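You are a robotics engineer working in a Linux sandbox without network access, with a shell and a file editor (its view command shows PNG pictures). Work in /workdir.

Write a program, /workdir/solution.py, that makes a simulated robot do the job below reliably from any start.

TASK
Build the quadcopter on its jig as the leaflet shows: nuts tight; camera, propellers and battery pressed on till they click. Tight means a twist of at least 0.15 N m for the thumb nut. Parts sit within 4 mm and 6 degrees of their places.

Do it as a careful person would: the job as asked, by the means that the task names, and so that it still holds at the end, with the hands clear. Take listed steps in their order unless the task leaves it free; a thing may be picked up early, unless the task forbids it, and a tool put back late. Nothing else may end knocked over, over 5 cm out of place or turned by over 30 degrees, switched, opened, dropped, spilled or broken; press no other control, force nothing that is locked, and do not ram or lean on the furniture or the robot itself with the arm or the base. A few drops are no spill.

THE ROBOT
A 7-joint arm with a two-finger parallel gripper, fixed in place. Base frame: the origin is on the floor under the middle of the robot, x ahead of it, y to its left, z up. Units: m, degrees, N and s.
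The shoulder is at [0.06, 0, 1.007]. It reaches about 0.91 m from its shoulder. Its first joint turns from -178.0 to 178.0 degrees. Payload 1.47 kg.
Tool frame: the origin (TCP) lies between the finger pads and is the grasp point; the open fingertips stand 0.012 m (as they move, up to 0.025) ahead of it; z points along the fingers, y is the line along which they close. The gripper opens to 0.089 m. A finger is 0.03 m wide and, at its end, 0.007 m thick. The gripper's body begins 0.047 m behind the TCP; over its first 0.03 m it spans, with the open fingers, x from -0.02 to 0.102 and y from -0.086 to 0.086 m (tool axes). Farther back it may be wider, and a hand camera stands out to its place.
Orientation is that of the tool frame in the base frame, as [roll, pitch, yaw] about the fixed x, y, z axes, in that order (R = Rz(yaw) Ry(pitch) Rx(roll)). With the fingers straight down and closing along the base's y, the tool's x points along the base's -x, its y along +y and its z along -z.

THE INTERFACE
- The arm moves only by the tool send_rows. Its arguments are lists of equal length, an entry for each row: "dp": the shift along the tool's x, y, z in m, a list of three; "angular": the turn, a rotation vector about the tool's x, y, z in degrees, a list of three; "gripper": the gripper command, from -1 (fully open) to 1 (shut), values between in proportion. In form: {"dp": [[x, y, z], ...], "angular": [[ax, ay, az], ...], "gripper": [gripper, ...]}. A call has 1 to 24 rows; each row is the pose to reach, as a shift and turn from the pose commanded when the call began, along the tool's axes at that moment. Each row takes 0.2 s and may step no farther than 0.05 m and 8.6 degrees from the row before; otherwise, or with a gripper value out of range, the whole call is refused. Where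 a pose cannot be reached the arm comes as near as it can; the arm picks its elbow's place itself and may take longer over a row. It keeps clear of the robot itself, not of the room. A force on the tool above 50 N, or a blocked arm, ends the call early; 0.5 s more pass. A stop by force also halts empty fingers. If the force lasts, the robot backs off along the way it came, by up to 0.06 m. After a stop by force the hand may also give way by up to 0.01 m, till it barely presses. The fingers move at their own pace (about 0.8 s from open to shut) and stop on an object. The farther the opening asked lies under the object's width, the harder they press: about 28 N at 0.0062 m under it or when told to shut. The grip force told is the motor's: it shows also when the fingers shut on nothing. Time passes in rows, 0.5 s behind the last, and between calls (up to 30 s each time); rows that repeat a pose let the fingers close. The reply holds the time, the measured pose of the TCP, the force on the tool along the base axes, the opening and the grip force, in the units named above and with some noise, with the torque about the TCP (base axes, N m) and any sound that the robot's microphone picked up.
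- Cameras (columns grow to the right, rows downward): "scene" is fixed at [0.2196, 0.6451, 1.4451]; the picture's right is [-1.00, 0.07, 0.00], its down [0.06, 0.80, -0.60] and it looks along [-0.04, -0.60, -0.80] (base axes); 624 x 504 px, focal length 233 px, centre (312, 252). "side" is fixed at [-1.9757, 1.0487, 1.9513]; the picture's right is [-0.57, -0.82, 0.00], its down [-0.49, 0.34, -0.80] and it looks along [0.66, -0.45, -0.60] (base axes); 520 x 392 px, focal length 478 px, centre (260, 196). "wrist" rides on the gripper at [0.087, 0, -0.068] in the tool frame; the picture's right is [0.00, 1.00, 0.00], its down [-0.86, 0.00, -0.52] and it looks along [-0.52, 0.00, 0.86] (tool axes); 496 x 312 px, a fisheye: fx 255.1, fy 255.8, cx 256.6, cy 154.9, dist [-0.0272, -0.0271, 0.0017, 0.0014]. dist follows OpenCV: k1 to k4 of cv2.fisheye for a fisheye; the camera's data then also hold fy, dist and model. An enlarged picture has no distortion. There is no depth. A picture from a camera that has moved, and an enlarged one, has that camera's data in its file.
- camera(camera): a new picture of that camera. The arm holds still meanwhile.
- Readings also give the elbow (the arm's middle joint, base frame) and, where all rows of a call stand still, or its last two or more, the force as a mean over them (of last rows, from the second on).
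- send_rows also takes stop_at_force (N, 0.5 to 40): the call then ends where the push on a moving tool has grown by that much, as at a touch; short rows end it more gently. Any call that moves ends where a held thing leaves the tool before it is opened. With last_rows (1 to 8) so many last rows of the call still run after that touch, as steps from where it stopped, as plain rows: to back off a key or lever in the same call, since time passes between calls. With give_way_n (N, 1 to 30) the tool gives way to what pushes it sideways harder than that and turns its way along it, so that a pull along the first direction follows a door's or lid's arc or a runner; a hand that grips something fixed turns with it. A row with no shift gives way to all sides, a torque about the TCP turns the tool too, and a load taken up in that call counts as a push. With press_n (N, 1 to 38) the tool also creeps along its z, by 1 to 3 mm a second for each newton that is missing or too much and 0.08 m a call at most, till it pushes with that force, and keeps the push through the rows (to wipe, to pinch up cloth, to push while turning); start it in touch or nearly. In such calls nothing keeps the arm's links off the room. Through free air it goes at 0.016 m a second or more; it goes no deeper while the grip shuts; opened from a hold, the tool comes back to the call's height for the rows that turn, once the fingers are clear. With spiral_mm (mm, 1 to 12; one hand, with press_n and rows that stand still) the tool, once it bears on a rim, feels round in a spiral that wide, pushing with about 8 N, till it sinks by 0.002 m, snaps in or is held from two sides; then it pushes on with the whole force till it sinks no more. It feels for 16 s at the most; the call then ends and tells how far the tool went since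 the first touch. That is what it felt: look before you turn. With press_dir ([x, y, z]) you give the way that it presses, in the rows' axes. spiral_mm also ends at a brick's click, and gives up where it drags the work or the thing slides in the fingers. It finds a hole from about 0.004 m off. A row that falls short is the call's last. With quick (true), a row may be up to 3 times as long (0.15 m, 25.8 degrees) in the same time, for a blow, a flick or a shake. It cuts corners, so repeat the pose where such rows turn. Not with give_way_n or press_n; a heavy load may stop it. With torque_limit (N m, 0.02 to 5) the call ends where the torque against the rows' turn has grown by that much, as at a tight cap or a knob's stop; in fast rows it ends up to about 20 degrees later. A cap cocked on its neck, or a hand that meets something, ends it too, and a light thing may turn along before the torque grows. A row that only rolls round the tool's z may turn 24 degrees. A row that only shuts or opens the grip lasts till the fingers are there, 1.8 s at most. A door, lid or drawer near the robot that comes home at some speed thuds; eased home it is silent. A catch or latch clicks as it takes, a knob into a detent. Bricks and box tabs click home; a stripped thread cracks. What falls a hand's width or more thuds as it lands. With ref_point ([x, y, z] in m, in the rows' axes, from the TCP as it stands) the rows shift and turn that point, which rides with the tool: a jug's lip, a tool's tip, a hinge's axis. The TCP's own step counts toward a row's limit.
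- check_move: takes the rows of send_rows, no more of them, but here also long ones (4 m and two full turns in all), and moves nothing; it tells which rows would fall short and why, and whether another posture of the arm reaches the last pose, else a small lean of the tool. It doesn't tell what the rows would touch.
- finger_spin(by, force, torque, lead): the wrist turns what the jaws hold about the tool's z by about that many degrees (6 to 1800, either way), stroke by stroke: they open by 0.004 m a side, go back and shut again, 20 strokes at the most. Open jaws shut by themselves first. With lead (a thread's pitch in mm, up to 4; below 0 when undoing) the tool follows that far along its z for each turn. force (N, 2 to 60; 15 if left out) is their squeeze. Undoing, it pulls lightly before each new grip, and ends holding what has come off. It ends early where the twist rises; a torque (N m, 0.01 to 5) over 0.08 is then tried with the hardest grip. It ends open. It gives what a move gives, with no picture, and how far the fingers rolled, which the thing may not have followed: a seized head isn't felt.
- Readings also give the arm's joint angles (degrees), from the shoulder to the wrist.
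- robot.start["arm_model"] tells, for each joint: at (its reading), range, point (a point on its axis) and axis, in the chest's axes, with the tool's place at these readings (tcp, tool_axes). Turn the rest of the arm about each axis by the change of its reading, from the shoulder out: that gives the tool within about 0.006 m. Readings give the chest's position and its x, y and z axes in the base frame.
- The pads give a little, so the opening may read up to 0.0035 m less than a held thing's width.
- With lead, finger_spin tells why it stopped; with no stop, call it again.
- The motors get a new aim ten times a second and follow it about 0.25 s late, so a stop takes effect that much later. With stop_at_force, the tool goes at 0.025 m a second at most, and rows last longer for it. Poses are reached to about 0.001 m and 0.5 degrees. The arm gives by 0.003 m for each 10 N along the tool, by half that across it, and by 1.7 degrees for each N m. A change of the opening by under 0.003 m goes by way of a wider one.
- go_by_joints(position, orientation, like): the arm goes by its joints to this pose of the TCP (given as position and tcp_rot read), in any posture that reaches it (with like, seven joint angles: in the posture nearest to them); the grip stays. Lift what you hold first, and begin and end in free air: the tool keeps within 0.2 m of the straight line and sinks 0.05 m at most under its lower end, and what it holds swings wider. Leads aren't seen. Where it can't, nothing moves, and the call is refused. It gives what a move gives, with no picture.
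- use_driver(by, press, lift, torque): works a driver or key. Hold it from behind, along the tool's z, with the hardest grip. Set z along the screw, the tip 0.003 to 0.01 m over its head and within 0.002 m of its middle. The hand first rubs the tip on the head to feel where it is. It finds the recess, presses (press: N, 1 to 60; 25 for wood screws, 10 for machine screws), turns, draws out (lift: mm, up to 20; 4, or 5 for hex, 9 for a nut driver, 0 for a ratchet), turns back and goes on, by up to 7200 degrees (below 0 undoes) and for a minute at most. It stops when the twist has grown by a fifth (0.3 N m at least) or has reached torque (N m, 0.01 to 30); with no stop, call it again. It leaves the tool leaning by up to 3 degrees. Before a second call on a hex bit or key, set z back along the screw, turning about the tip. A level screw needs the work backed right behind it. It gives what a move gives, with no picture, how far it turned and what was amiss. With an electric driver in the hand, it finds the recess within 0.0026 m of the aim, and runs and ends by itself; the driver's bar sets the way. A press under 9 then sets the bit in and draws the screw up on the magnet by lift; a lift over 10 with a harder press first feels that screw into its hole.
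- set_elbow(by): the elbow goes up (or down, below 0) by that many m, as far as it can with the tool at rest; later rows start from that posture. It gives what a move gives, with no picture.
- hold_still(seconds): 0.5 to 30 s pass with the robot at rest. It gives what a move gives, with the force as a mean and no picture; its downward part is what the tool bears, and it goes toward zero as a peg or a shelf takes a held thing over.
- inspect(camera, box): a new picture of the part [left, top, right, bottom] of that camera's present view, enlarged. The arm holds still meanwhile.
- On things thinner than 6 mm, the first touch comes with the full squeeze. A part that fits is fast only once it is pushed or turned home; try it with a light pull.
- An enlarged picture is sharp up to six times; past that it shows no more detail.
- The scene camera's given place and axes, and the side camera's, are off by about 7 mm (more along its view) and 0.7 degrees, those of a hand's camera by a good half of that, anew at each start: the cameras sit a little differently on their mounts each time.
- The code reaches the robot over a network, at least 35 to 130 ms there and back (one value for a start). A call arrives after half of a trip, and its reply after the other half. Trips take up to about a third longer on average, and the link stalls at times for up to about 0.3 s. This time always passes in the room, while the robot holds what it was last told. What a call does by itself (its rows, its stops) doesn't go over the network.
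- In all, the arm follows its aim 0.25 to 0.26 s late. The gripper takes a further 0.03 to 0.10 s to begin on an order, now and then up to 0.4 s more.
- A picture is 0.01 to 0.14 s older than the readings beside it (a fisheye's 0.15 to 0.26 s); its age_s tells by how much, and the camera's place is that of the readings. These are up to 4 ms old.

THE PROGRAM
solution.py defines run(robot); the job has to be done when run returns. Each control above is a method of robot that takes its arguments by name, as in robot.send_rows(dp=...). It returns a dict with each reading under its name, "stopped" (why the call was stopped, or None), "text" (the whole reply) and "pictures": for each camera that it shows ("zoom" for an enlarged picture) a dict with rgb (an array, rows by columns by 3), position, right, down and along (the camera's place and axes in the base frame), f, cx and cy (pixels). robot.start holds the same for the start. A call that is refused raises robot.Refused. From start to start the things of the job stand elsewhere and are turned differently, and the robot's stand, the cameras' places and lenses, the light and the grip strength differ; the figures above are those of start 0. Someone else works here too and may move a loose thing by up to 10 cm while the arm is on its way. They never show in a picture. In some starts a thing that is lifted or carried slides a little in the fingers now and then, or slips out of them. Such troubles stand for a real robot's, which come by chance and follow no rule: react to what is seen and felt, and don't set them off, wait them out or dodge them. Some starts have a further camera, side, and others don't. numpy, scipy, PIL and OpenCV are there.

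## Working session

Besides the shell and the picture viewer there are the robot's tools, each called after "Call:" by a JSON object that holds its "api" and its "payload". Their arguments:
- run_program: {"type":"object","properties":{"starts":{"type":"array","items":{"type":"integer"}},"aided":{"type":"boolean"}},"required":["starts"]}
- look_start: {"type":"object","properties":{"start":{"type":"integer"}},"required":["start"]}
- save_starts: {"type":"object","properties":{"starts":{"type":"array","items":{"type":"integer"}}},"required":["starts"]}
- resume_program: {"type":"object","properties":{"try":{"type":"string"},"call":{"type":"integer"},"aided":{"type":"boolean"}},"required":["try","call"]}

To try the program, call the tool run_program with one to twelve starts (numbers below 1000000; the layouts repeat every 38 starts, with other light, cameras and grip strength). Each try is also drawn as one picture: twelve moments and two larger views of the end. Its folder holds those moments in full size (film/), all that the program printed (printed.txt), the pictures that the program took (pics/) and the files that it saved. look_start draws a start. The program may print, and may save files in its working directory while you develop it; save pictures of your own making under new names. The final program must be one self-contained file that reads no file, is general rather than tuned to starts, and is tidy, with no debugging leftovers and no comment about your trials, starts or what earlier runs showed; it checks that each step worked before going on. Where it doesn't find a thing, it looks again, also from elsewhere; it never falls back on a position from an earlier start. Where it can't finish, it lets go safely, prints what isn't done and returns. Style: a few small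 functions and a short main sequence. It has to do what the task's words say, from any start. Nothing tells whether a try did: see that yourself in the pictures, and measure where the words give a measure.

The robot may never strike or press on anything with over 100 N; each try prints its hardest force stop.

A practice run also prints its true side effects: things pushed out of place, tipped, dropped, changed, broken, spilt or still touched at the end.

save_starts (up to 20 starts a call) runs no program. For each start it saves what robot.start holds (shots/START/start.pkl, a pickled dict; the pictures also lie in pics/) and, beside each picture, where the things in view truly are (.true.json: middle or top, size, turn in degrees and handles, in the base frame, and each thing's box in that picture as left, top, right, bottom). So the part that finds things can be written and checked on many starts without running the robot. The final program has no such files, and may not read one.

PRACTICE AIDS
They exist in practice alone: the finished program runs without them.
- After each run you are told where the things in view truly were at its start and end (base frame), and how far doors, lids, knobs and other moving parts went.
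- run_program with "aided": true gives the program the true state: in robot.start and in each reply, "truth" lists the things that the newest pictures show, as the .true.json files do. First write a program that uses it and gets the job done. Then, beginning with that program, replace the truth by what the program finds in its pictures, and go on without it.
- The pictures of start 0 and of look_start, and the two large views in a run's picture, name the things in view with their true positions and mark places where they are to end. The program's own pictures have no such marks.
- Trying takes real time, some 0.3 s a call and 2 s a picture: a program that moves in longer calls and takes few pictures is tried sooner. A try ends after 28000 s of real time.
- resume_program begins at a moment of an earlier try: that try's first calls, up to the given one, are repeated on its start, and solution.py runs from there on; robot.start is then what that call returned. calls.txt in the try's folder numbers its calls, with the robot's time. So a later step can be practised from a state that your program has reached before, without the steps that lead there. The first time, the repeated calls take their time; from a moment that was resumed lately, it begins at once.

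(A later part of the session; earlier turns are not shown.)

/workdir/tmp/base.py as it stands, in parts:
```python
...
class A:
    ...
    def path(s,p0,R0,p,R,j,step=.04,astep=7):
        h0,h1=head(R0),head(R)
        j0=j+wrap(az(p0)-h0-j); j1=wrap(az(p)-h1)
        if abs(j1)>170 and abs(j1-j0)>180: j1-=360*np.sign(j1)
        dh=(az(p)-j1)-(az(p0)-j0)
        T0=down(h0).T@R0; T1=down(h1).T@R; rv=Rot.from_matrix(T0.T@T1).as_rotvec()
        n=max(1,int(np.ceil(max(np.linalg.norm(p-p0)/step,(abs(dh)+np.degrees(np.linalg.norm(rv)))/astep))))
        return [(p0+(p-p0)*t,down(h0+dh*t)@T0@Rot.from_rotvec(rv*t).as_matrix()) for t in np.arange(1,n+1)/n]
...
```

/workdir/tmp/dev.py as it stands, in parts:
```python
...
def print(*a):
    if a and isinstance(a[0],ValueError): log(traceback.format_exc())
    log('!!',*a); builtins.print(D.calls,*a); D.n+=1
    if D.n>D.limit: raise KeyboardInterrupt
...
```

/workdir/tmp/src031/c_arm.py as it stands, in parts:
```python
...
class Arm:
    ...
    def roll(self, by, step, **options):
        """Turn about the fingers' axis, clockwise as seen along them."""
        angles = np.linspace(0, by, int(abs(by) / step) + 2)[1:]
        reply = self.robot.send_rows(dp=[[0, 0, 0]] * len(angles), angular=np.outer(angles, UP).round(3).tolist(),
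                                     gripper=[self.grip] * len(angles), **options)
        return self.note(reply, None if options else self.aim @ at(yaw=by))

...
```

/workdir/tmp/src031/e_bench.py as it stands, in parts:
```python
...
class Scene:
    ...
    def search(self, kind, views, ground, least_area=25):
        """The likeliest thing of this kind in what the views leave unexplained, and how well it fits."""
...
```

View /workdir/tmp/a.png

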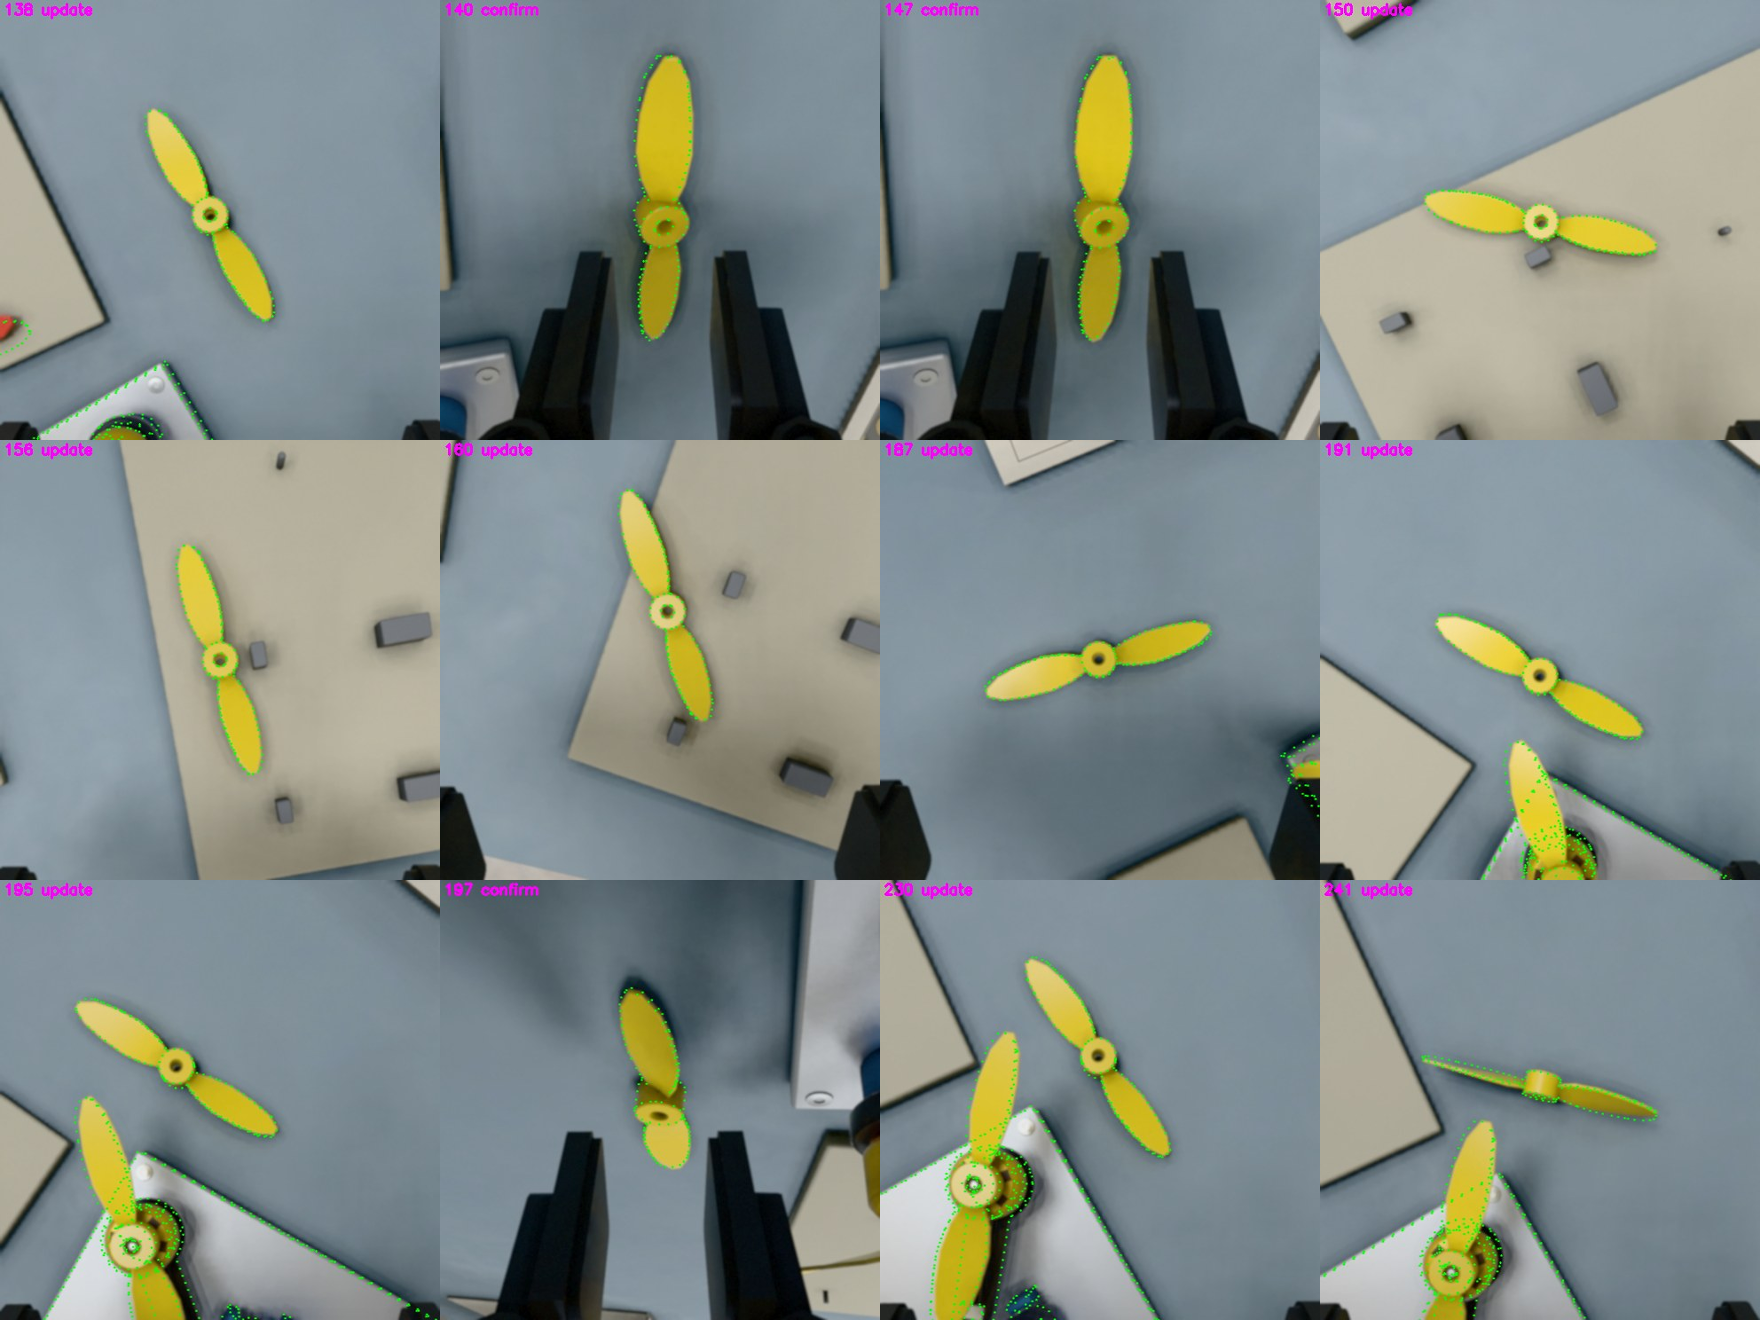

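```bash
cd /workdir/tmp; cat > t19.py <<'E'
import glob,re,collections,os
R=collections.defaultdict(lambda:collections.Counter())
for d in sorted(glob.glob('/workdir/runs/0[23]*_start*')):
    if not os.path.exists(d+'/out.txt') or d[14:17]<'023': continue
    L=[l for l in open(d+'/out.txt').read().splitlines() if '   . ' not in l]
    for i,l in enumerate(L):
        m=re.search(r' pick (.*) w(\d+) m(\S+) drop\S+ pitch(\S+) roll(\S+) tip\[(.*?)\]',l)
        if not m: continue
        out=None
        for x in L[i+1:i+9]:
            if '!!' in x: out=re.search('met|not caught|slipped|moved|no free|$',x)[0]; break
            if ' held ' in x: out='ok'; break
        if out in ('moved','no free',None): continue
        k=m[1].replace('yellow ','').replace('red ',''); roll=abs(float(m[5])); pitch=abs(float(m[4])); tip=[float(v) for v in m[6].split()]
        if k=='propeller':
            key=(k,m[2],'blade' if abs(tip[0])>16 else 'hub','over' if pitch>100 else 'roll%d'%(roll//6*6),'high' if tip[2]>3.3 and pitch<10 else '')
        else: key=(k,'roll%d'%(min(roll,24)//12*12))
        R[key][out]+=1
for k in sorted(R): print(k,dict(R[k]))
E
python t19.py
```

```text
('battery', 'roll0') {'ok': 74, 'slipped': 1}
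('battery', 'roll12') {'ok': 1}
('bottom plate', 'roll0') {'ok': 73, 'met': 1, 'slipped': 3}
('camera', 'roll0') {'ok': 96, 'slipped': 1}
('camera', 'roll12') {'ok': 1, 'slipped': 1}
('clamp plate', 'roll0') {'slipped': 1, 'ok': 75, 'not caught': 1}
('clamp plate', 'roll12') {'met': 5, 'not caught': 2, 'ok': 1}
('flight controller', 'roll0') {'ok': 61, 'met': 2}
('motor arm', 'roll0') {'ok': 319, 'slipped': 14}
('propeller', '14', 'blade', 'over', '') {'not caught': 1}
('propeller', '14', 'blade', 'roll6', '') {'not caught': 4}
('propeller', '14', 'hub', 'over', '') {'ok': 2, 'not caught': 2}
('propeller', '14', 'hub', 'roll0', '') {'ok': 275, 'slipped': 4, '': 1, 'met': 9}
('propeller', '14', 'hub', 'roll0', 'high') {'ok': 14}
('propeller', '14', 'hub', 'roll12', '') {'ok': 1}
('propeller', '14', 'hub', 'roll12', 'high') {'ok': 8, 'not caught': 2, 'slipped': 1}
('propeller', '14', 'hub', 'roll24', '') {'ok': 2}
('propeller', '14', 'hub', 'roll6', '') {'ok': 6}
('propeller', '14', 'hub', 'roll6', 'high') {'ok': 11}
('propeller', '8', 'hub', 'roll72', 'high') {'ok': 1}
('propeller', '8', 'hub', 'roll78', 'high') {'ok': 11, 'slipped': 1}
('propeller', '8', 'hub', 'roll90', 'high') {'ok': 3}
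('sleeve', 'roll0') {'ok': 153, 'slipped': 1}
('speed controller', 'roll0') {'ok': 61}
('thumb nut', 'roll0') {'ok': 194, 'slipped': 10}
('top plate', 'roll0') {'ok': 65, 'slipped': 1}
```

```bash
cd /workdir; ls; wc -l src/*.py; diff -rq src tmp/src031; cat build.py
```

```text
__pycache__
build.py
pics
runs
shots
solution.py
src
start0
tmp
   218 src/a_geom.py
   177 src/b_parts.py
   305 src/c_arm.py
   267 src/d_vision.py
   333 src/e_bench.py
   212 src/f_grips.py
   438 src/g_hands.py
   190 src/h_job.py
  2140 total
"""build.py [final | dev [STATE.pkl] [extra.py]]"""
import sys,glob,base64,zlib
src=''.join(open(f).read() for f in sorted(glob.glob('/workdir/src/*.py')))
if sys.argv[1:2]!=['final']:
    sys.path.insert(0,'/workdir/tmp'); from patches import *; assert all(src.count(a)==1 for a,b in PATCHES); src=patched(src)
    state=[a for a in sys.argv[1:] if a.endswith('.pkl')]
    src+='\nSTATE=%r\n'%(base64.b64encode(zlib.compress(open(state[0],'rb').read())) if state else None)+open('/workdir/tmp/dev.py').read()
    for a in sys.argv[1:]:
        if a.endswith('.py'): src+='\n'+open(a).read()
if sys.argv[1:2]!=['final']: src="import os\nos.environ['OPENBLAS_NUM_THREADS']=os.environ['OMP_NUM_THREADS']='1'\n"+src+'\ncv2.setNumThreads(1)\n'
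compile(src,'solution.py','exec'); open('/workdir/solution.py','w').write(src); print(len(src.splitlines()),'lines')
```

```bash
cd /workdir; cat src/f_grips.py src/g_hands.py
```

```text
# ---------------------------------------------------------------- choosing a grip

PITCHES = (0, *[s * p for p in (6, 12, 20, 28, 36, 45, 55, 68, 80, 90, 112, 126, 132, 145, 156) for s in SIGNS])
ROLLS = (0, -7, 7, -15, 15, -25, 25)
PLAY = 4.0

# The tool's pose and the faces' in the part's frame, those faces, the part's goal, and how far above it the fingers let go.
Grip = namedtuple("Grip", "G frame faces goal drop merit")


def hand_gap(room, poses, width):
    """How far the hand stays over the room, with its fingers shut on this width or opened a little wider."""
    points = np.vstack([finger_points(width), finger_points(width + 2 * PLAY)])
    return np.minimum(room.near.gap(poses, points), room.wide.gap(poses, BODY_POINTS) - 4)


def ease(poses):
    """What it costs the arm to take these tool poses; infinite where it cannot."""
    fine, stretch, roll = posture(poses)
    cost = (np.maximum(np.abs(stretch - 415) - 185, 0) + np.maximum(np.abs(roll) - 150, 0)) / 100 + tilt_of(poses @ FLIP) / 120
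    return np.where(fine & (np.abs(roll) < 169) & (poses[..., 2, 2] < -0.4), cost, np.inf)


def hold_on(faces, local):
    """How firmly the pads hold two faces, for tool poses in their frame; far below zero if they miss."""
    x, z = np.meshgrid(np.linspace(-0.5, 0.5, int(faces.length / 2) + 2) * faces.length,
                       np.linspace(-0.5, 0.5, int(faces.height / 1.5) + 2) * faces.height)
    merits = []
    for side in SIGNS:
        spots = carry(inv(local), np.column_stack([x.ravel(), np.full(x.size, side * faces.width / 2), z.ravel()]))
        inside = np.minimum(tip_reach(faces.width) - spots[..., 2], 15 - np.abs(spots[..., 0]))
        bite, area = inside.max(1), np.clip(inside - 0.5, 0, 1).mean(1) * faces.length * faces.height
        merits.append(np.where(bite > 1.9, 0.5 * np.log(np.clip(bite, 1, 7)) + 0.1 * np.log(np.clip(area, 1, 40)), -9))
    return np.minimum(*merits)


def surface(kind):
    """Points along the edges of a part, and all over its top."""
    relief = Relief(at(-100, -100, -9), np.zeros((200, 200), np.float32)).with_things([Thing(kind, np.eye(4))])
    points, _ = grid_points(relief.frame, relief.heights.shape, 3)
    points[:, 2] = relief.under(points)
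    return np.vstack([kind.shape.skin, points[points[:, 2] > 0]])


@functools.cache
def grip_table(kind, faces):
    """Tool poses on two faces, as deep as the part's own shape allows: the faces' frames, the poses in them, merits."""
    sides = (0, -5, 5, -9, 9, -12.5, 12.5) if faces.length < 10 else (0,)
    heading, pitch, roll, side = np.array(list(itertools.product(faces.headings, PITCHES, ROLLS, sides)), float).T
    frames = pose(faces.middle, np.outer(heading, UP)) @ pose(turn=(faces.tip, 0, 0))
    depth = min(faces.height / 2 + faces.past, 11) - tip_reach(faces.width)
    local = (FLIP @ pose(turn=np.outer(pitch, (0, 1, 0))) @ pose(turn=np.outer(roll, (1, 0, 0)))
             @ pose(np.outer(side, (1, 0, 0)) + UP * depth))
    back, points = np.zeros(len(local), np.float32), surface(kind)
    for chunk in np.array_split(np.arange(len(local)), len(local) // 500 + 1):
        x, y, z = np.moveaxis(carry(inv(frames[chunk] @ local[chunk]), points), -1, 0)
        slack = 0.8 + np.abs(np.sin(np.radians(roll[chunk, None]))) * faces.height / 2
        fingers = (np.abs(x) < 17) & (np.abs(y) > faces.width / 2 + slack) & (np.abs(y) < faces.width / 2 + PLAY + 13)
        limits = np.where(fingers, tip_reach(faces.width) + 1, np.where((np.abs(x) < 26) & (np.abs(y) < 64), -43, -70))
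        back[chunk] = np.maximum((limits - z).max(1), 0)
    local = local @ pose(-np.outer(back, UP))
    merit = faces.merit - np.abs(pitch) / 100 - np.abs(roll) / 30 - np.abs(side) / 30
    usable = hold_on(faces, local) > 0
    return frames[usable], local[usable], merit[usable]


def backed_off(local, tools, room, width, spare=0.0):
    """The grips drawn back along the fingers till the hand is free of the room, and the gaps that are left."""
    for _ in range(2):
        back = np.clip(-hand_gap(room, tools, width) - spare, 0, 30) / -tools[:, 2, 2]
        local, tools = local @ pose(-np.outer(back, UP)), tools @ pose(-np.outer(back, UP))
    return local, hand_gap(room, tools, width)


def suits(step, G):
    """Which tool poses, in the part's frame, can do this step: level ones, in line with what has to be pushed."""
    spot, within = step.near
    upright = G[..., 2, 2] < {"screw": -0.999, "click": -0.92, None: -0.5}[step.fix]
    return upright & (np.abs(G[..., 2, 1]) < 0.01) & (np.linalg.norm(carry(G, (0, 0, 20))[..., :2] - (spot, 0), axis=-1) < within)


def best_grip_on(faces, thing, goals, costs, room, step):
    """The best grip on these faces that takes the thing to one of the goals."""
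    frames, local, merit = grip_table(thing.kind, faces)
    missed = sum((np.abs(frames[:, :3, 1] @ M[:3, 1]) > 0.85) * (math.dist(faces.middle, M[:3, 3]) < 12)
                 for M in inv(thing.T) @ np.reshape(thing.misses, (-1, 4, 4)))
    merit = merit - ease(thing.T @ frames @ local) - missed ** 2 / 2 + RANDOM.random(len(merit)) * max(thing.tries - 1, 0) / 5
    keep, most = np.flatnonzero(np.isfinite(merit) & (step is None or suits(step, frames @ local))), step.drop if step else 1
    keep = keep[np.argsort(-merit[keep])[:3000]]
    if not len(keep):
        return None
    frames, local, merit = frames[keep], local[keep], merit[keep]
    local, gap = backed_off(local, thing.T @ frames @ local, room, faces.width)
    hold = np.where(gap > -0.5, hold_on(faces, local), -9)
    keep = np.flatnonzero(hold > 0)
    pairs = (merit + hold)[keep, None] - costs - ease(goals @ (frames @ local)[keep, None])
    order = np.argsort(-pairs.ravel())[:min(np.isfinite(pairs).sum(), 6000)]
    for start in range(0, len(order), 600):
        k, goal = np.unravel_index(order[start:start + 600], pairs.shape)
        rest, k = pairs[k, goal] - hold[keep[k]], keep[k]
        final, gap = backed_off(local[k], goals[goal] @ frames[k] @ local[k], room, faces.width, most)
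        drop, firm = np.maximum(-gap, 0), hold_on(faces, final)
        tools = thing.T @ frames[k] @ final
        free = np.min([hand_gap(room, tools @ at(z=-back), faces.width) for back in (0, 8, 20)], 0) > -0.5
        total = np.where(free & (drop < most + 0.5) & (firm > 0), rest + firm - drop / 25, -np.inf)
        best = np.argmax(total)
        if np.isfinite(total[best]):
            frame = frames[k[best]]
            return Grip(frame @ final[best], frame, faces, goals[goal[best]], min(drop[best], most), total[best])
    return None


def best_of(grips):
    return max(filter(None, grips), key=lambda grip: grip.merit, default=None)


def best_grip(thing, goals, costs, room, step=None):
    return best_of(best_grip_on(faces, thing, goals, costs, room, step) for faces in thing.kind.faces)


def ways_to_lie(thing):
    """Sets of poses over the origin in which the thing may be let go, the best set first: upright, on a side that
    brings it nearer to upright, stood up so that it topples onto its underside, or as it lies. The steady ones may
    also have a lean from which the thing rights itself."""
    kind, tilt = thing.kind, tilt_of(thing.T)
    leans = pose(turn=[*[(s * kind.rights * share, 0, 0) for s in SIGNS for share in (0.6, 1)],
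                       *[(0, s * min(kind.rights, 15), 0) for s in SIGNS]])
    steady = [np.eye(4), *[R for R in kind.rests if 60 < tilt_of(R) < tilt - 30], thing.T]
    sets = [ways for rest in steady for ways in (rest[None], leans @ rest)]
    if tilt > 130:
        sets.insert(-2, pose(turn=[(0, s * angle, 0) for angle in (66, 75) for s in SIGNS]))
    for ways in sets:
        lowest = carry(ways, kind.shape.corners)[..., 2].min(1)
        yield shifted(ways, -carry(ways, kind.shape.middle) * [1, 1, 0] - np.outer(lowest, UP))


def footprint(thing, way):
    """Points all over the ground that the thing covers when it lies this way."""
    rim = carry(way, thing.shape.skin) * [1, 1, 0]
    points = np.vstack([rim * share for share in (1, 0.7, 0.4, 0.1)])
    return points[np.unique(np.round(points / (2 + thing.shape.radius / 10)), axis=0, return_index=True)[1]]


def parking_places(thing, scene, ways, count=24):
    """Poses for the thing to lie in these ways, and what each costs: the least on free, level places within easy reach,
    more where it is cramped, and the most on top of the cards' pins and blocks."""
    relief, others = scene.relief(thing), scene.bare.with_things([t for t in scene.loose() if t is not thing])
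    near, high, low = relief.widened(6), relief.widened(13), Relief(relief.frame, cv2.erode(relief.heights, np.ones((11, 11))))
    taken = Relief(relief.frame, others.widened(10).heights + scene.no_parking.heights + scene.clear.widened(25).heights
                   + (high.heights > 16.5) + (low.heights < -1))
    tops = Relief(relief.frame, np.where(near.heights > 8.5, near.heights, relief.heights))
    spots, _ = grid_points(relief.frame, GRID[1], 12)
    reach = np.linalg.norm((spots - SHOULDER)[:, :2], axis=1)
    spots = spots[(reach > 300) & (reach < 720) & (np.abs(carry(inv(scene.jig.T), spots)[:, 1]) < 380)
                  & (taken.under(spots) < scene.table + 0.5)]
    poses = (pose(spots)[:, None] @ pose(turn=np.outer(np.arange(0, 360, 30), UP))).reshape(-1, 4, 4)
    points = carry(poses, footprint(thing, ways[0]))
    free = taken.under(points).max(1) < scene.table + 0.5
    poses, points = poses[free], points[free]
    poses[:, 2, 3], tilt = tops.under(points).max(1), tilt_of(ways[0])
    spots, beside = poses[:, :3, 3], high.under(points).max(1)
    reach = np.linalg.norm((spots - SHOULDER)[:, :2], axis=1)
    costs = (np.abs(np.linalg.norm(spots - thing.middle, axis=1) - 150 * (thing.parked > 1)) / 1000
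             + RANDOM.random(len(poses)) * 0.1 + np.maximum(scene.table + 125 - scene.elbow_room.under(spots), 0) / 70
             + np.maximum(scene.table + 85 + min(tilt, 75) - scene.inland.under(spots), 0) / 60
             + np.abs(reach - 470 + tilt / 3) * (1 + tilt / 45) / 1000 + np.maximum(reach - 630, 0) / 50
             + 0.3 * (relief.widened(24).under(points).max(1) > spots[:, 2] + 7)
             + (beside - low.under(points).min(1) > 1) + 0.3 * (beside > scene.table + 8.5) + (spots[:, 2] > scene.table + 8.5))
    best = np.argsort(costs)[:count]
    return (poses[best, None] @ ways).reshape(-1, 4, 4), (costs[best, None] + tilt_of(ways) / 35).ravel()


def parking_grip(thing, scene, *without):
    """The best grip that takes the thing to a parking place, were these other things not there.
    A round thing that lies upside down may be tipped up toward any side."""
    room = scene.room(thing, *without)
    spins = thing.kind.twins[:6 if tilt_of(thing.T) > 150 else 1]
    for ways in ways_to_lie(thing):
        goals, costs = parking_places(thing, scene, ways)
        grip = best_of(best_grip(thing, goals @ spin, costs, room) for spin in spins)
        if grip:
            return grip
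    return None


def best_shove(thing, scene, stroke, count=6000):
    """A pose beside the thing for the shut fingers, and their way from there that shoves it over free ground, at best
    toward easier reach, away from the quadcopter and through its middle; None without one."""
    room, crowded, tips = scene.room(thing), scene.room(), finger_points(0)
    ways = pose(turn=np.outer(RANDOM.uniform(0, 360, count), UP))[:, :3, 0]
    aims = thing.middle + (thing.skin - thing.middle)[RANDOM.integers(len(thing.skin), size=count)] * RANDOM.random((count, 1))
    starts = aims - ways * RANDOM.uniform(18, 70, (count, 1))
    tools = pointing_down(RANDOM.uniform(0, 360, count),
                          RANDOM.uniform(0, 56, (count, 1)) * unit(np.cross(starts - SHOULDER, UP)))
    tools = shifted(tools, starts - tools[:, :3, 2] * tip_reach(0))
    ends = thing.middle + 50 * ways
    reach, limit = np.linalg.norm((ends - SHOULDER)[:, :2], axis=1), max(math.dist(thing.middle[:2], SHOULDER[:2]), 700)
    costs = (ease(tools) + ease(shifted(tools, stroke * ways)) + np.abs(np.cross(aims - thing.middle, ways)[:, 2]) / 15
             + np.where(reach < limit, np.abs(reach - 470) / 50, np.inf) + (scene.workplace.under(ends) > scene.table + 1))
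    for k in np.argsort(costs)[:np.isfinite(costs).sum()]:
        steps = np.outer(range(0, stroke + 1, 11), ways[k])
        if (room.near.gap(pose(steps[2:]) @ thing.T, thing.shape.skin).min() < -2.5
                or scene.clear.under(thing.middle + steps[-1]) > scene.table + 1):
            continue
        path = pose(steps) @ tools[k]
        path = shifted(path, (1.2 - room.near.gap(path, tips).min()) * UP)
        if (crowded.near.gap(path[2], tips) < -1.2 and hand_gap(crowded, path[0], 0) > -1
                and hand_gap(room, path, 0).min() > -1 and np.isfinite(ease(path)).all()):
            return path[0], steps[-1]
    return None


# ---------------------------------------------------------------- looking

def viewpoints(point, far, centred):
    """Tool poses from which the hand camera sees the point from this far, and its lines of sight."""
    offsets = [(0, -3)] if centred else itertools.product((-17, 0, 17), (-14, -3))
    heading, pitch, right, down = np.array([(h, p, *o) for o in offsets for h in ALL_ROUND for p in range(-20, 46, 8)], float).T
    tools = pointing_down(heading) @ pose(turn=np.outer(pitch, (0, 1, 0)))
    rays = unit(np.column_stack([np.tan(np.radians(right)), np.tan(np.radians(down)), np.ones(len(right))]))
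    cameras = tools @ HAND_CAMERA
    rays = np.einsum("nij,nj->ni", cameras[:, :3, :3], rays)
    return shifted(tools, point - rays * far - cameras[:, :3, 3]), rays


def angle_to(rays, way):
    return np.degrees(np.arccos(np.clip(rays @ way, -1, 1)))


class Eyes:
    """The hand camera, and the scene that it has found."""

    def __init__(self, arm):
        self.arm, self.scene, self.gains = arm, None, None

    def snap(self, point, half, holding=False):
        """A view of what lies within half of the point, from where the hand is."""
        camera = self.arm.T @ self.arm.mount
        picture = self.arm.picture(point + half * np.array([[a, b, 0] for a, b in CORNERS]) @ camera[:3, :3].T)
        view = View(picture, camera, white_balance(picture) if self.gains is None else self.gains)
        view.in_front = [(finger_solids(self.arm.opening), self.arm.T)]
        if not holding:
            view.hidden |= view.mask(*view.in_front[0])
        return view

    def look(self, point, half, far, slant=0, beside=None, roll=None, centred=False):
        """Go where the point is seen at this slant, or from beside another view, and take a view."""
        room = self.scene.room()
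        tools, rays = viewpoints(point, far, centred)
        fine, stretch, rolls = posture(tools)
        cost = (np.abs(rolls - (posture(self.arm.T)[2] if roll is None else roll)) / 6 + np.abs(angle_to(rays, -UP) - slant)
                + np.linalg.norm((tools - self.arm.T)[:, :3, 3], axis=1) / 45 + np.maximum(stretch - 600, 0) / 10
< truncated lines 255-354 >
...hings:
                thing = min(self.scene.loose(kind), key=self.scene.burden, default=None)
            if thing:
                views = self.study(thing)
                if views:
                    return thing, views
                self.scene.update(self.two_looks(thing.middle, 150 + 10 * attempt))
            else:
                self.scene.update(self.tiles(35))
        raise Trouble(f"no {kind.name} was found")

    def trace(self, thing):
        """Look for a dropped part along the way from the hand back to where it was picked up."""
        here = self.arm.T[:3, 3]
        for x, y, _ in np.linspace(here, thing.middle, int(np.linalg.norm(here - thing.middle) / 140) + 2):
            if self.scene.missing(thing.kind):
                self.scene.update(self.two_looks(np.array([x, y, self.scene.table + 10]), 125))


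# ---------------------------------------------------------------- handling

STROKE = 150  # the wrist turns a nut between minus and plus this angle
RUN_DOWN = 1800  # the turn that takes a nut from the start of its thread to just over the top plate
TIGHT = 0.24  # N m, with a margin for the noise of the readings
SLIP_LEVER = 0.0097  # m: the pads slip round a nut at a twist of a little over their squeeze times this
ROUND_NUT = 34


def squared(faces):
    """The frame of two faces, in the tool's, once the pads have pressed them flat against themselves."""
    axis = np.cross(faces[:3, 1] * np.sign(faces[1, 1]), (0, 1, 0))
    return pose(faces[:3, 3], unit(axis) * math.degrees(math.asin(np.linalg.norm(axis)))) @ shifted(faces, -faces[:3, 3])


def wound_back(tool):
    """The turn about the upright that leaves the wrist a whole stroke to go from this tool pose."""
    return 5 * np.argmin(np.abs(posture(turned(tool, np.arange(0, 360, 5)))[2] + STROKE))


def nut_grip(seat, heading):
    """The tool's pose round a nut that is at its seat, or a few threads over it."""
    return shifted(pointing_down(heading), carry(seat, (0, 0, 6.8 + tip_reach(24))))


class Hands:
    """Picks parts up and puts them down, by eye and by touch."""

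    def __init__(self, arm, eyes):
        self.arm, self.eyes = arm, eyes
        self.thing = self.grip = self.held = self.width = self.picked_at = self.dropped = None

    @property
    def scene(self):
        return self.eyes.scene

    @property
    def part(self):
        """The pose of the part that is held."""
        return self.arm.T @ self.held

    def height_over(self, goal):
        """How high the spot where the part is held stands over its place at the goal."""
        return (carry(self.part, self.grip.frame[:3, 3]) - carry(goal, self.grip.frame[:3, 3]))[2]

    def feel_to(self, tool, force=4.0, step=1.6):
        """Go slowly to the tool pose or to a touch, and tell how much of the way is left."""
        self.arm.line(tool, step=step, stop_at_force=force)
        return (inv(self.arm.T) @ tool)[2, 3] / max(-tool[2, 2], 0.5)

    def reach_down(self, tool):
        """Go the last bit to the tool pose along the fingers, and tell whether they got there."""
        self.arm.creep(tool @ at(z=-14), 2, stop_at_force=5)
        return self.feel_to(tool @ at(z=0.8), 3) < 3.2

    def pick(self, thing, grip, views):
        """Take the part and lift it; if it lies partly under the quadcopter, draw it out first."""
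        arm, scene = self.arm, self.scene
        arm.travel(thing.T @ grip.G @ at(z=-32), scene.room(), opening=grip.faces.width + 2 * PLAY)
        if not scene.confirm(thing, views, self.eyes.snap(thing.middle, thing.shape.radius + 15)):
            raise Trouble(f"the {thing.kind.name} has moved")
        thing.misses.append(thing.T @ grip.frame)
        if not any(self.reach_down(thing.T @ grip.G @ at(y=aside)) for aside in (0, -2.8, 2.8)):
            arm.line(arm.T @ at(z=-30))
            raise Trouble(f"the fingers met something at the {thing.kind.name}")
        arm.fingers(0)
        faces, width = inv(grip.G) @ grip.frame, grip.faces.width
        if not max(width - 4.5, 1) < arm.opening < width + 2.5 + abs(faces[1, 2]) * min(grip.faces.height, 16):
            self.let_go(width)
            raise Trouble(f"the {thing.kind.name} was not caught")
        faces = shifted(faces, (inv(arm.T) @ thing.T @ grip.frame - faces)[:3, 3] * [1, 0, 1])
        self.thing, self.grip, self.width, self.picked_at, thing.misses = thing, grip, arm.opening, arm.T, []
        self.held = (squared(faces) if grip.faces.height > 7 else faces) @ inv(grip.frame)
        scene.things.remove(thing)
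        covered = thing.skin[scene.ground().under(thing.skin) > thing.skin[:, 2] + 8]
        if len(covered):
            arm.line(shifted(arm.T, UP + 30 * unit((thing.middle - covered.mean(0)) * [1, 1, 0])), step=3, stop_at_force=4)
        arm.line(shifted(arm.T, 12 * UP), step=4)

    def let_go(self, width=0):
        self.arm.relax()
        self.arm.fingers(max(width, self.arm.opening) + 2 * PLAY)
        self.arm.line(self.arm.T @ at(z=-14), step=5)
        self.arm.line(shifted(self.arm.T, 18 * UP), rest=1)
        self.thing = None

    def check_hold(self):
        if self.thing and self.arm.opening < max(self.width - max(2.5, 0.2 * self.width), 1):
            self.dropped, self.thing = self.thing, None
            raise Trouble(f"the {self.dropped.kind.name} slipped out of the fingers")

    def measure_held(self):
        """Measure how the part sits between the fingers, where it may have slid or swivelled, and tell how far it slid."""
        shape, expected, spot = self.thing.shape, self.part, self.grip.faces.middle
        view = self.eyes.snap(carry(expected, shape.middle), shape.radius + 14, holding=True)
        pads = carry(expected, spot)
        sight = unit(pads - view.eye)
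        fit = functools.partial(refine, shape, views=[view], pivot=from_axes(
            np.cross(self.arm.T[:3, 1], sight), self.arm.T[:3, 1], sight, pads))
        T, found = fit(expected, spread=(0.5, 0.3, 0.2, 1, 1.5, 0.7), reaches=(7, 5, 3, 2))
        starts = [shifted(expected, -down * UP) for down in (0, 4, 8)]
        if self.grip.faces.length < 10 and len(self.thing.kind.twins) < 3:
            starts += [expected @ at(*spot, yaw) @ inv(at(*spot)) for yaw in (-24, -16, -8, 8, 16, 24)]
        fits = [fit(start, spread=(5, 0.6, 1, 6, 8, 4), reaches=(24, 16, 10, 7, 5, 3, 2)) for start in starts]
        slid, best = max(fits, key=lambda f: f[1] - 0.015 * np.linalg.norm(carry(f[0], spot) - pads))
        seen = np.linalg.norm(view.project(shape.skin, slid) - view.project(shape.skin, T), axis=1).mean()
        if best > found + 0.08 and seen / view.f * np.linalg.norm(pads - view.eye) > 0.6:
            T = slid
        self.held = inv(self.arm.T) @ T
        return np.linalg.norm(carry(T, spot) - pads)

    def bring(self, goal, above):
        """Carry the part to stand still this far over its goal, and tell how far it slid on the way."""
        load = carry(self.held, self.thing.shape.skin)
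        try:
            self.arm.travel(shifted(goal, above * UP) @ inv(self.held), self.scene.room(), load)
        finally:
            self.check_hold()
        return self.measure_held()

    def place_for_held(self):
        """The best parking place that the part can be taken to as it is held, or else the place that it came from."""
        self.thing.T, room = self.part, self.scene.room()
        for ways in ways_to_lie(self.thing):
            goals, costs = parking_places(self.thing, self.scene, ways, 150)
            tools = goals @ inv(self.held)
            gaps = hand_gap(room, tools, round(self.width))
            costs = costs + ease(tools) + np.where(gaps > -5, np.maximum(-gaps, 0) / 3, np.inf)
            if np.isfinite(costs).any():
                return goals[np.argmin(costs)]
        back = self.picked_at @ self.held
        return shifted(back, max(-room.near.gap(back, self.thing.shape.skin), 0) * UP)

    def set_down(self, goal=None):
        """Put the part down on a free place, or on another if it meets something there."""
        thing = self.thing
        for attempt in range(3):
            goal = self.place_for_held() if attempt or goal is None else goal
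            if self.bring(goal, 14) > 2.5:
                goal = self.place_for_held()
                self.bring(goal, 14)
            tool = goal @ inv(self.held)
            self.feel_to(shifted(tool, -3 * UP), 2.5)
            if self.height_over(goal) < 3.5 - min(hand_gap(self.scene.room(), tool, round(self.width)), 0):
                break
            self.scene.avoid(carry(goal, thing.shape.skin))
        thing.T, thing.parked = goal, thing.parked + 1
        self.let_go()
        self.scene.things.append(thing)

    def shove(self, thing, start, way):
        """Push a part along with the shut fingers."""
        arm = self.arm
        arm.travel(shifted(start, 28 * UP), self.scene.room(), opening=1)
        arm.line(shifted(start, 7 * UP), step=4, stop_at_force=3)
        if self.feel_to(shifted(start, -3.5 * UP), 3, 0.8) < 5.8:
            arm.line(shifted(arm.T, UP))
            arm.line(shifted(arm.T, way), step=4, stop_at_force=6)
            thing.T = shifted(thing.T, 0.6 * (arm.T - start)[:3, 3] * [1, 1, 0])
        thing.misses = thing.misses[-2:]
        arm.line(shifted(arm.T, 30 * UP - 0.1 * way), step=5)

    def rub(self, radius):
        """Slide the part round in a spiral under a light push, so that it drops past the edge that it has caught on."""
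        arm, t = self.arm, np.linspace(0, 1, 23)[1:]
        arm.line(shifted(arm.aim, -1.4 * UP))
        way = radius * np.minimum(0.25 + 0.85 * t, 8 * (1 - t)) * np.exp(2j * np.pi * (3 * t + RANDOM.random()))
        poses = turned(arm.aim, 0.7 * RANDOM.choice(SIGNS) * np.sin(4 * np.pi * t))
        arm.follow(shifted(poses, np.column_stack([way.real, way.imag, 0 * t])), stop_at_force=5)
        arm.relax()

    def lower(self, goal, step):
        """Let the part down its guides by touch, and tell whether it has got to its seat."""
        radius = 1.6
        for _ in range(8):
            left = self.height_over(goal) - (self.grip.drop or -1.5)
            if left > 0:
                self.feel_to(shifted(self.arm.aim, -left * UP), 3, 0.6)
            self.check_hold()
            height = self.height_over(goal)
            if height <= max(step.snug, self.grip.drop + 2):
                return np.linalg.norm((self.part @ self.grip.frame - goal @ self.grip.frame)[:2, 3]) < 3.5
            if radius > 3.2:
                break
            on_top = height > step.guided - 2
            self.rub(radius if on_top else 1.6)
            radius += 0.7 * on_top
        return False

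    def insert(self, goal, step):
        """Take the part into its seat; it stays in the fingers."""
        arm, name = self.arm, step.kind.name
        slid = self.bring(goal, step.guided + 7)
        for _ in range(2):
            if slid > (1.5 if step.kind.shape.radius < 20 else 5):
                raise Trouble(f"the {name} slid in the fingers")
            tool = goal @ inv(self.held)
            arm.line(shifted(tool, (step.guided + 7) * UP), rest=1, stop_at_force=4)
            arm.creep(shifted(tool, (step.guided + 2) * UP), stop_at_force=4)
            if self.lower(goal, step):
                return
            arm.relax()
            arm.line(shifted(arm.aim, (step.guided + 7 - self.height_over(goal)) * UP), step=2, rest=2)
            slid = self.measure_held()
        raise Trouble(f"the {name} does not go into its seat")

    def press_home(self, goal, place):
        """Press the part on till it clicks, and take it to its place if what carries it has swung aside within its play.
        If it does not click between the fingers, press on it with their shut tips."""
        arm, top = self.arm, carry(goal, (0, 0, self.thing.shape.high[2] + tip_reach(0)))
        for radius, force in (0, 9), (0, 14), (2.2, 12):
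            if radius and not arm.clicked:
                self.rub(radius)
            if not arm.clicked:
                self.feel_to(shifted(arm.T, -(4 + force / 3) * UP), force)
        if arm.clicked and distance(goal, place) > 2.5:
            arm.relax()
            arm.line(shifted(arm.aim, (place - goal)[:3, 3] * [1, 1, 0]), step=1, stop_at_force=6)
        self.let_go()
        for force in 10, 17, 25:
            if not arm.clicked:
                tool = shifted(pointing_down(bearing(arm.T[:3, 0])), top)
                arm.fingers(0)
                arm.line(shifted(tool, 7 * UP), step=5, stop_at_force=4)
                self.feel_to(shifted(tool, -(3 + force / 3) * UP), force, 1)
                arm.line(shifted(tool, 15 * UP), step=4)

    def go_to_nut(self, seat):
        tool = nut_grip(seat, wound_back(nut_grip(seat, 0)))
        self.arm.travel(shifted(tool, 22 * UP), self.scene.room(), opening=ROUND_NUT)
        if self.feel_to(tool, step=2.5) > 3:
            self.arm.line(shifted(tool, 30 * UP))
            raise Trouble("the fingers met something at a nut")

    def take_nut(self, seat, wrist):
        """Let go of the nut, turn the wrist to this angle, and take the nut again."""
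        arm = self.arm
        arm.fingers(ROUND_NUT)
        arm.roll(wrist - arm.wrist, 23)
        arm.line(nut_grip(seat, bearing(arm.T[:3, 0])), step=3, rest=1)
        arm.fingers(0)

    def turn_nut(self, by, step, twist):
        """Turn the nut on under a light push, by this much or up to this twist, and tell how far it went."""
        arm, wrist = self.arm, self.arm.wrist
        arm.line(shifted(arm.aim, -np.clip(1.2 - arm.force[2] / 3.3, 0, 1.5) * UP))
        return arm.wrist - wrist if arm.roll(by, step, torque_limit=twist) else by

    def run_down(self, seat):
        """Run the nut that is held down its post, till it stands just over the top plate, and let go."""
        left = RUN_DOWN
        for stroke in range(9):
            if left > 30:
                if stroke:
                    self.take_nut(seat, -STROKE)
                left -= self.turn_nut(min(STROKE - self.arm.wrist, left), 23, 0.2)
        self.let_go()

    def run_up(self, seat):
        """Unscrew a nut till it lies loose on its post."""
        self.go_to_nut(seat)
        for _ in range(9):
            self.take_nut(seat, STROKE)
            self.arm.roll(-STROKE - self.arm.wrist, 23)
        self.let_go()

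    def tighten(self, seat):
        """Turn a nut on till it resists right after a fresh grip, and tell whether it was that tight already."""
        arm = self.arm
        self.go_to_nut(seat)
        for stroke in range(10):
            self.take_nut(seat, -STROKE)
            twist = max(min(TIGHT, arm.squeeze * SLIP_LEVER) - 0.005 * stroke, 0.18)
            if self.turn_nut(min(STROKE - arm.wrist, 300), 13, twist) < 55:
                self.let_go()
                return stroke == 0
        self.let_go()
        raise Trouble("a nut does not get tight")
```

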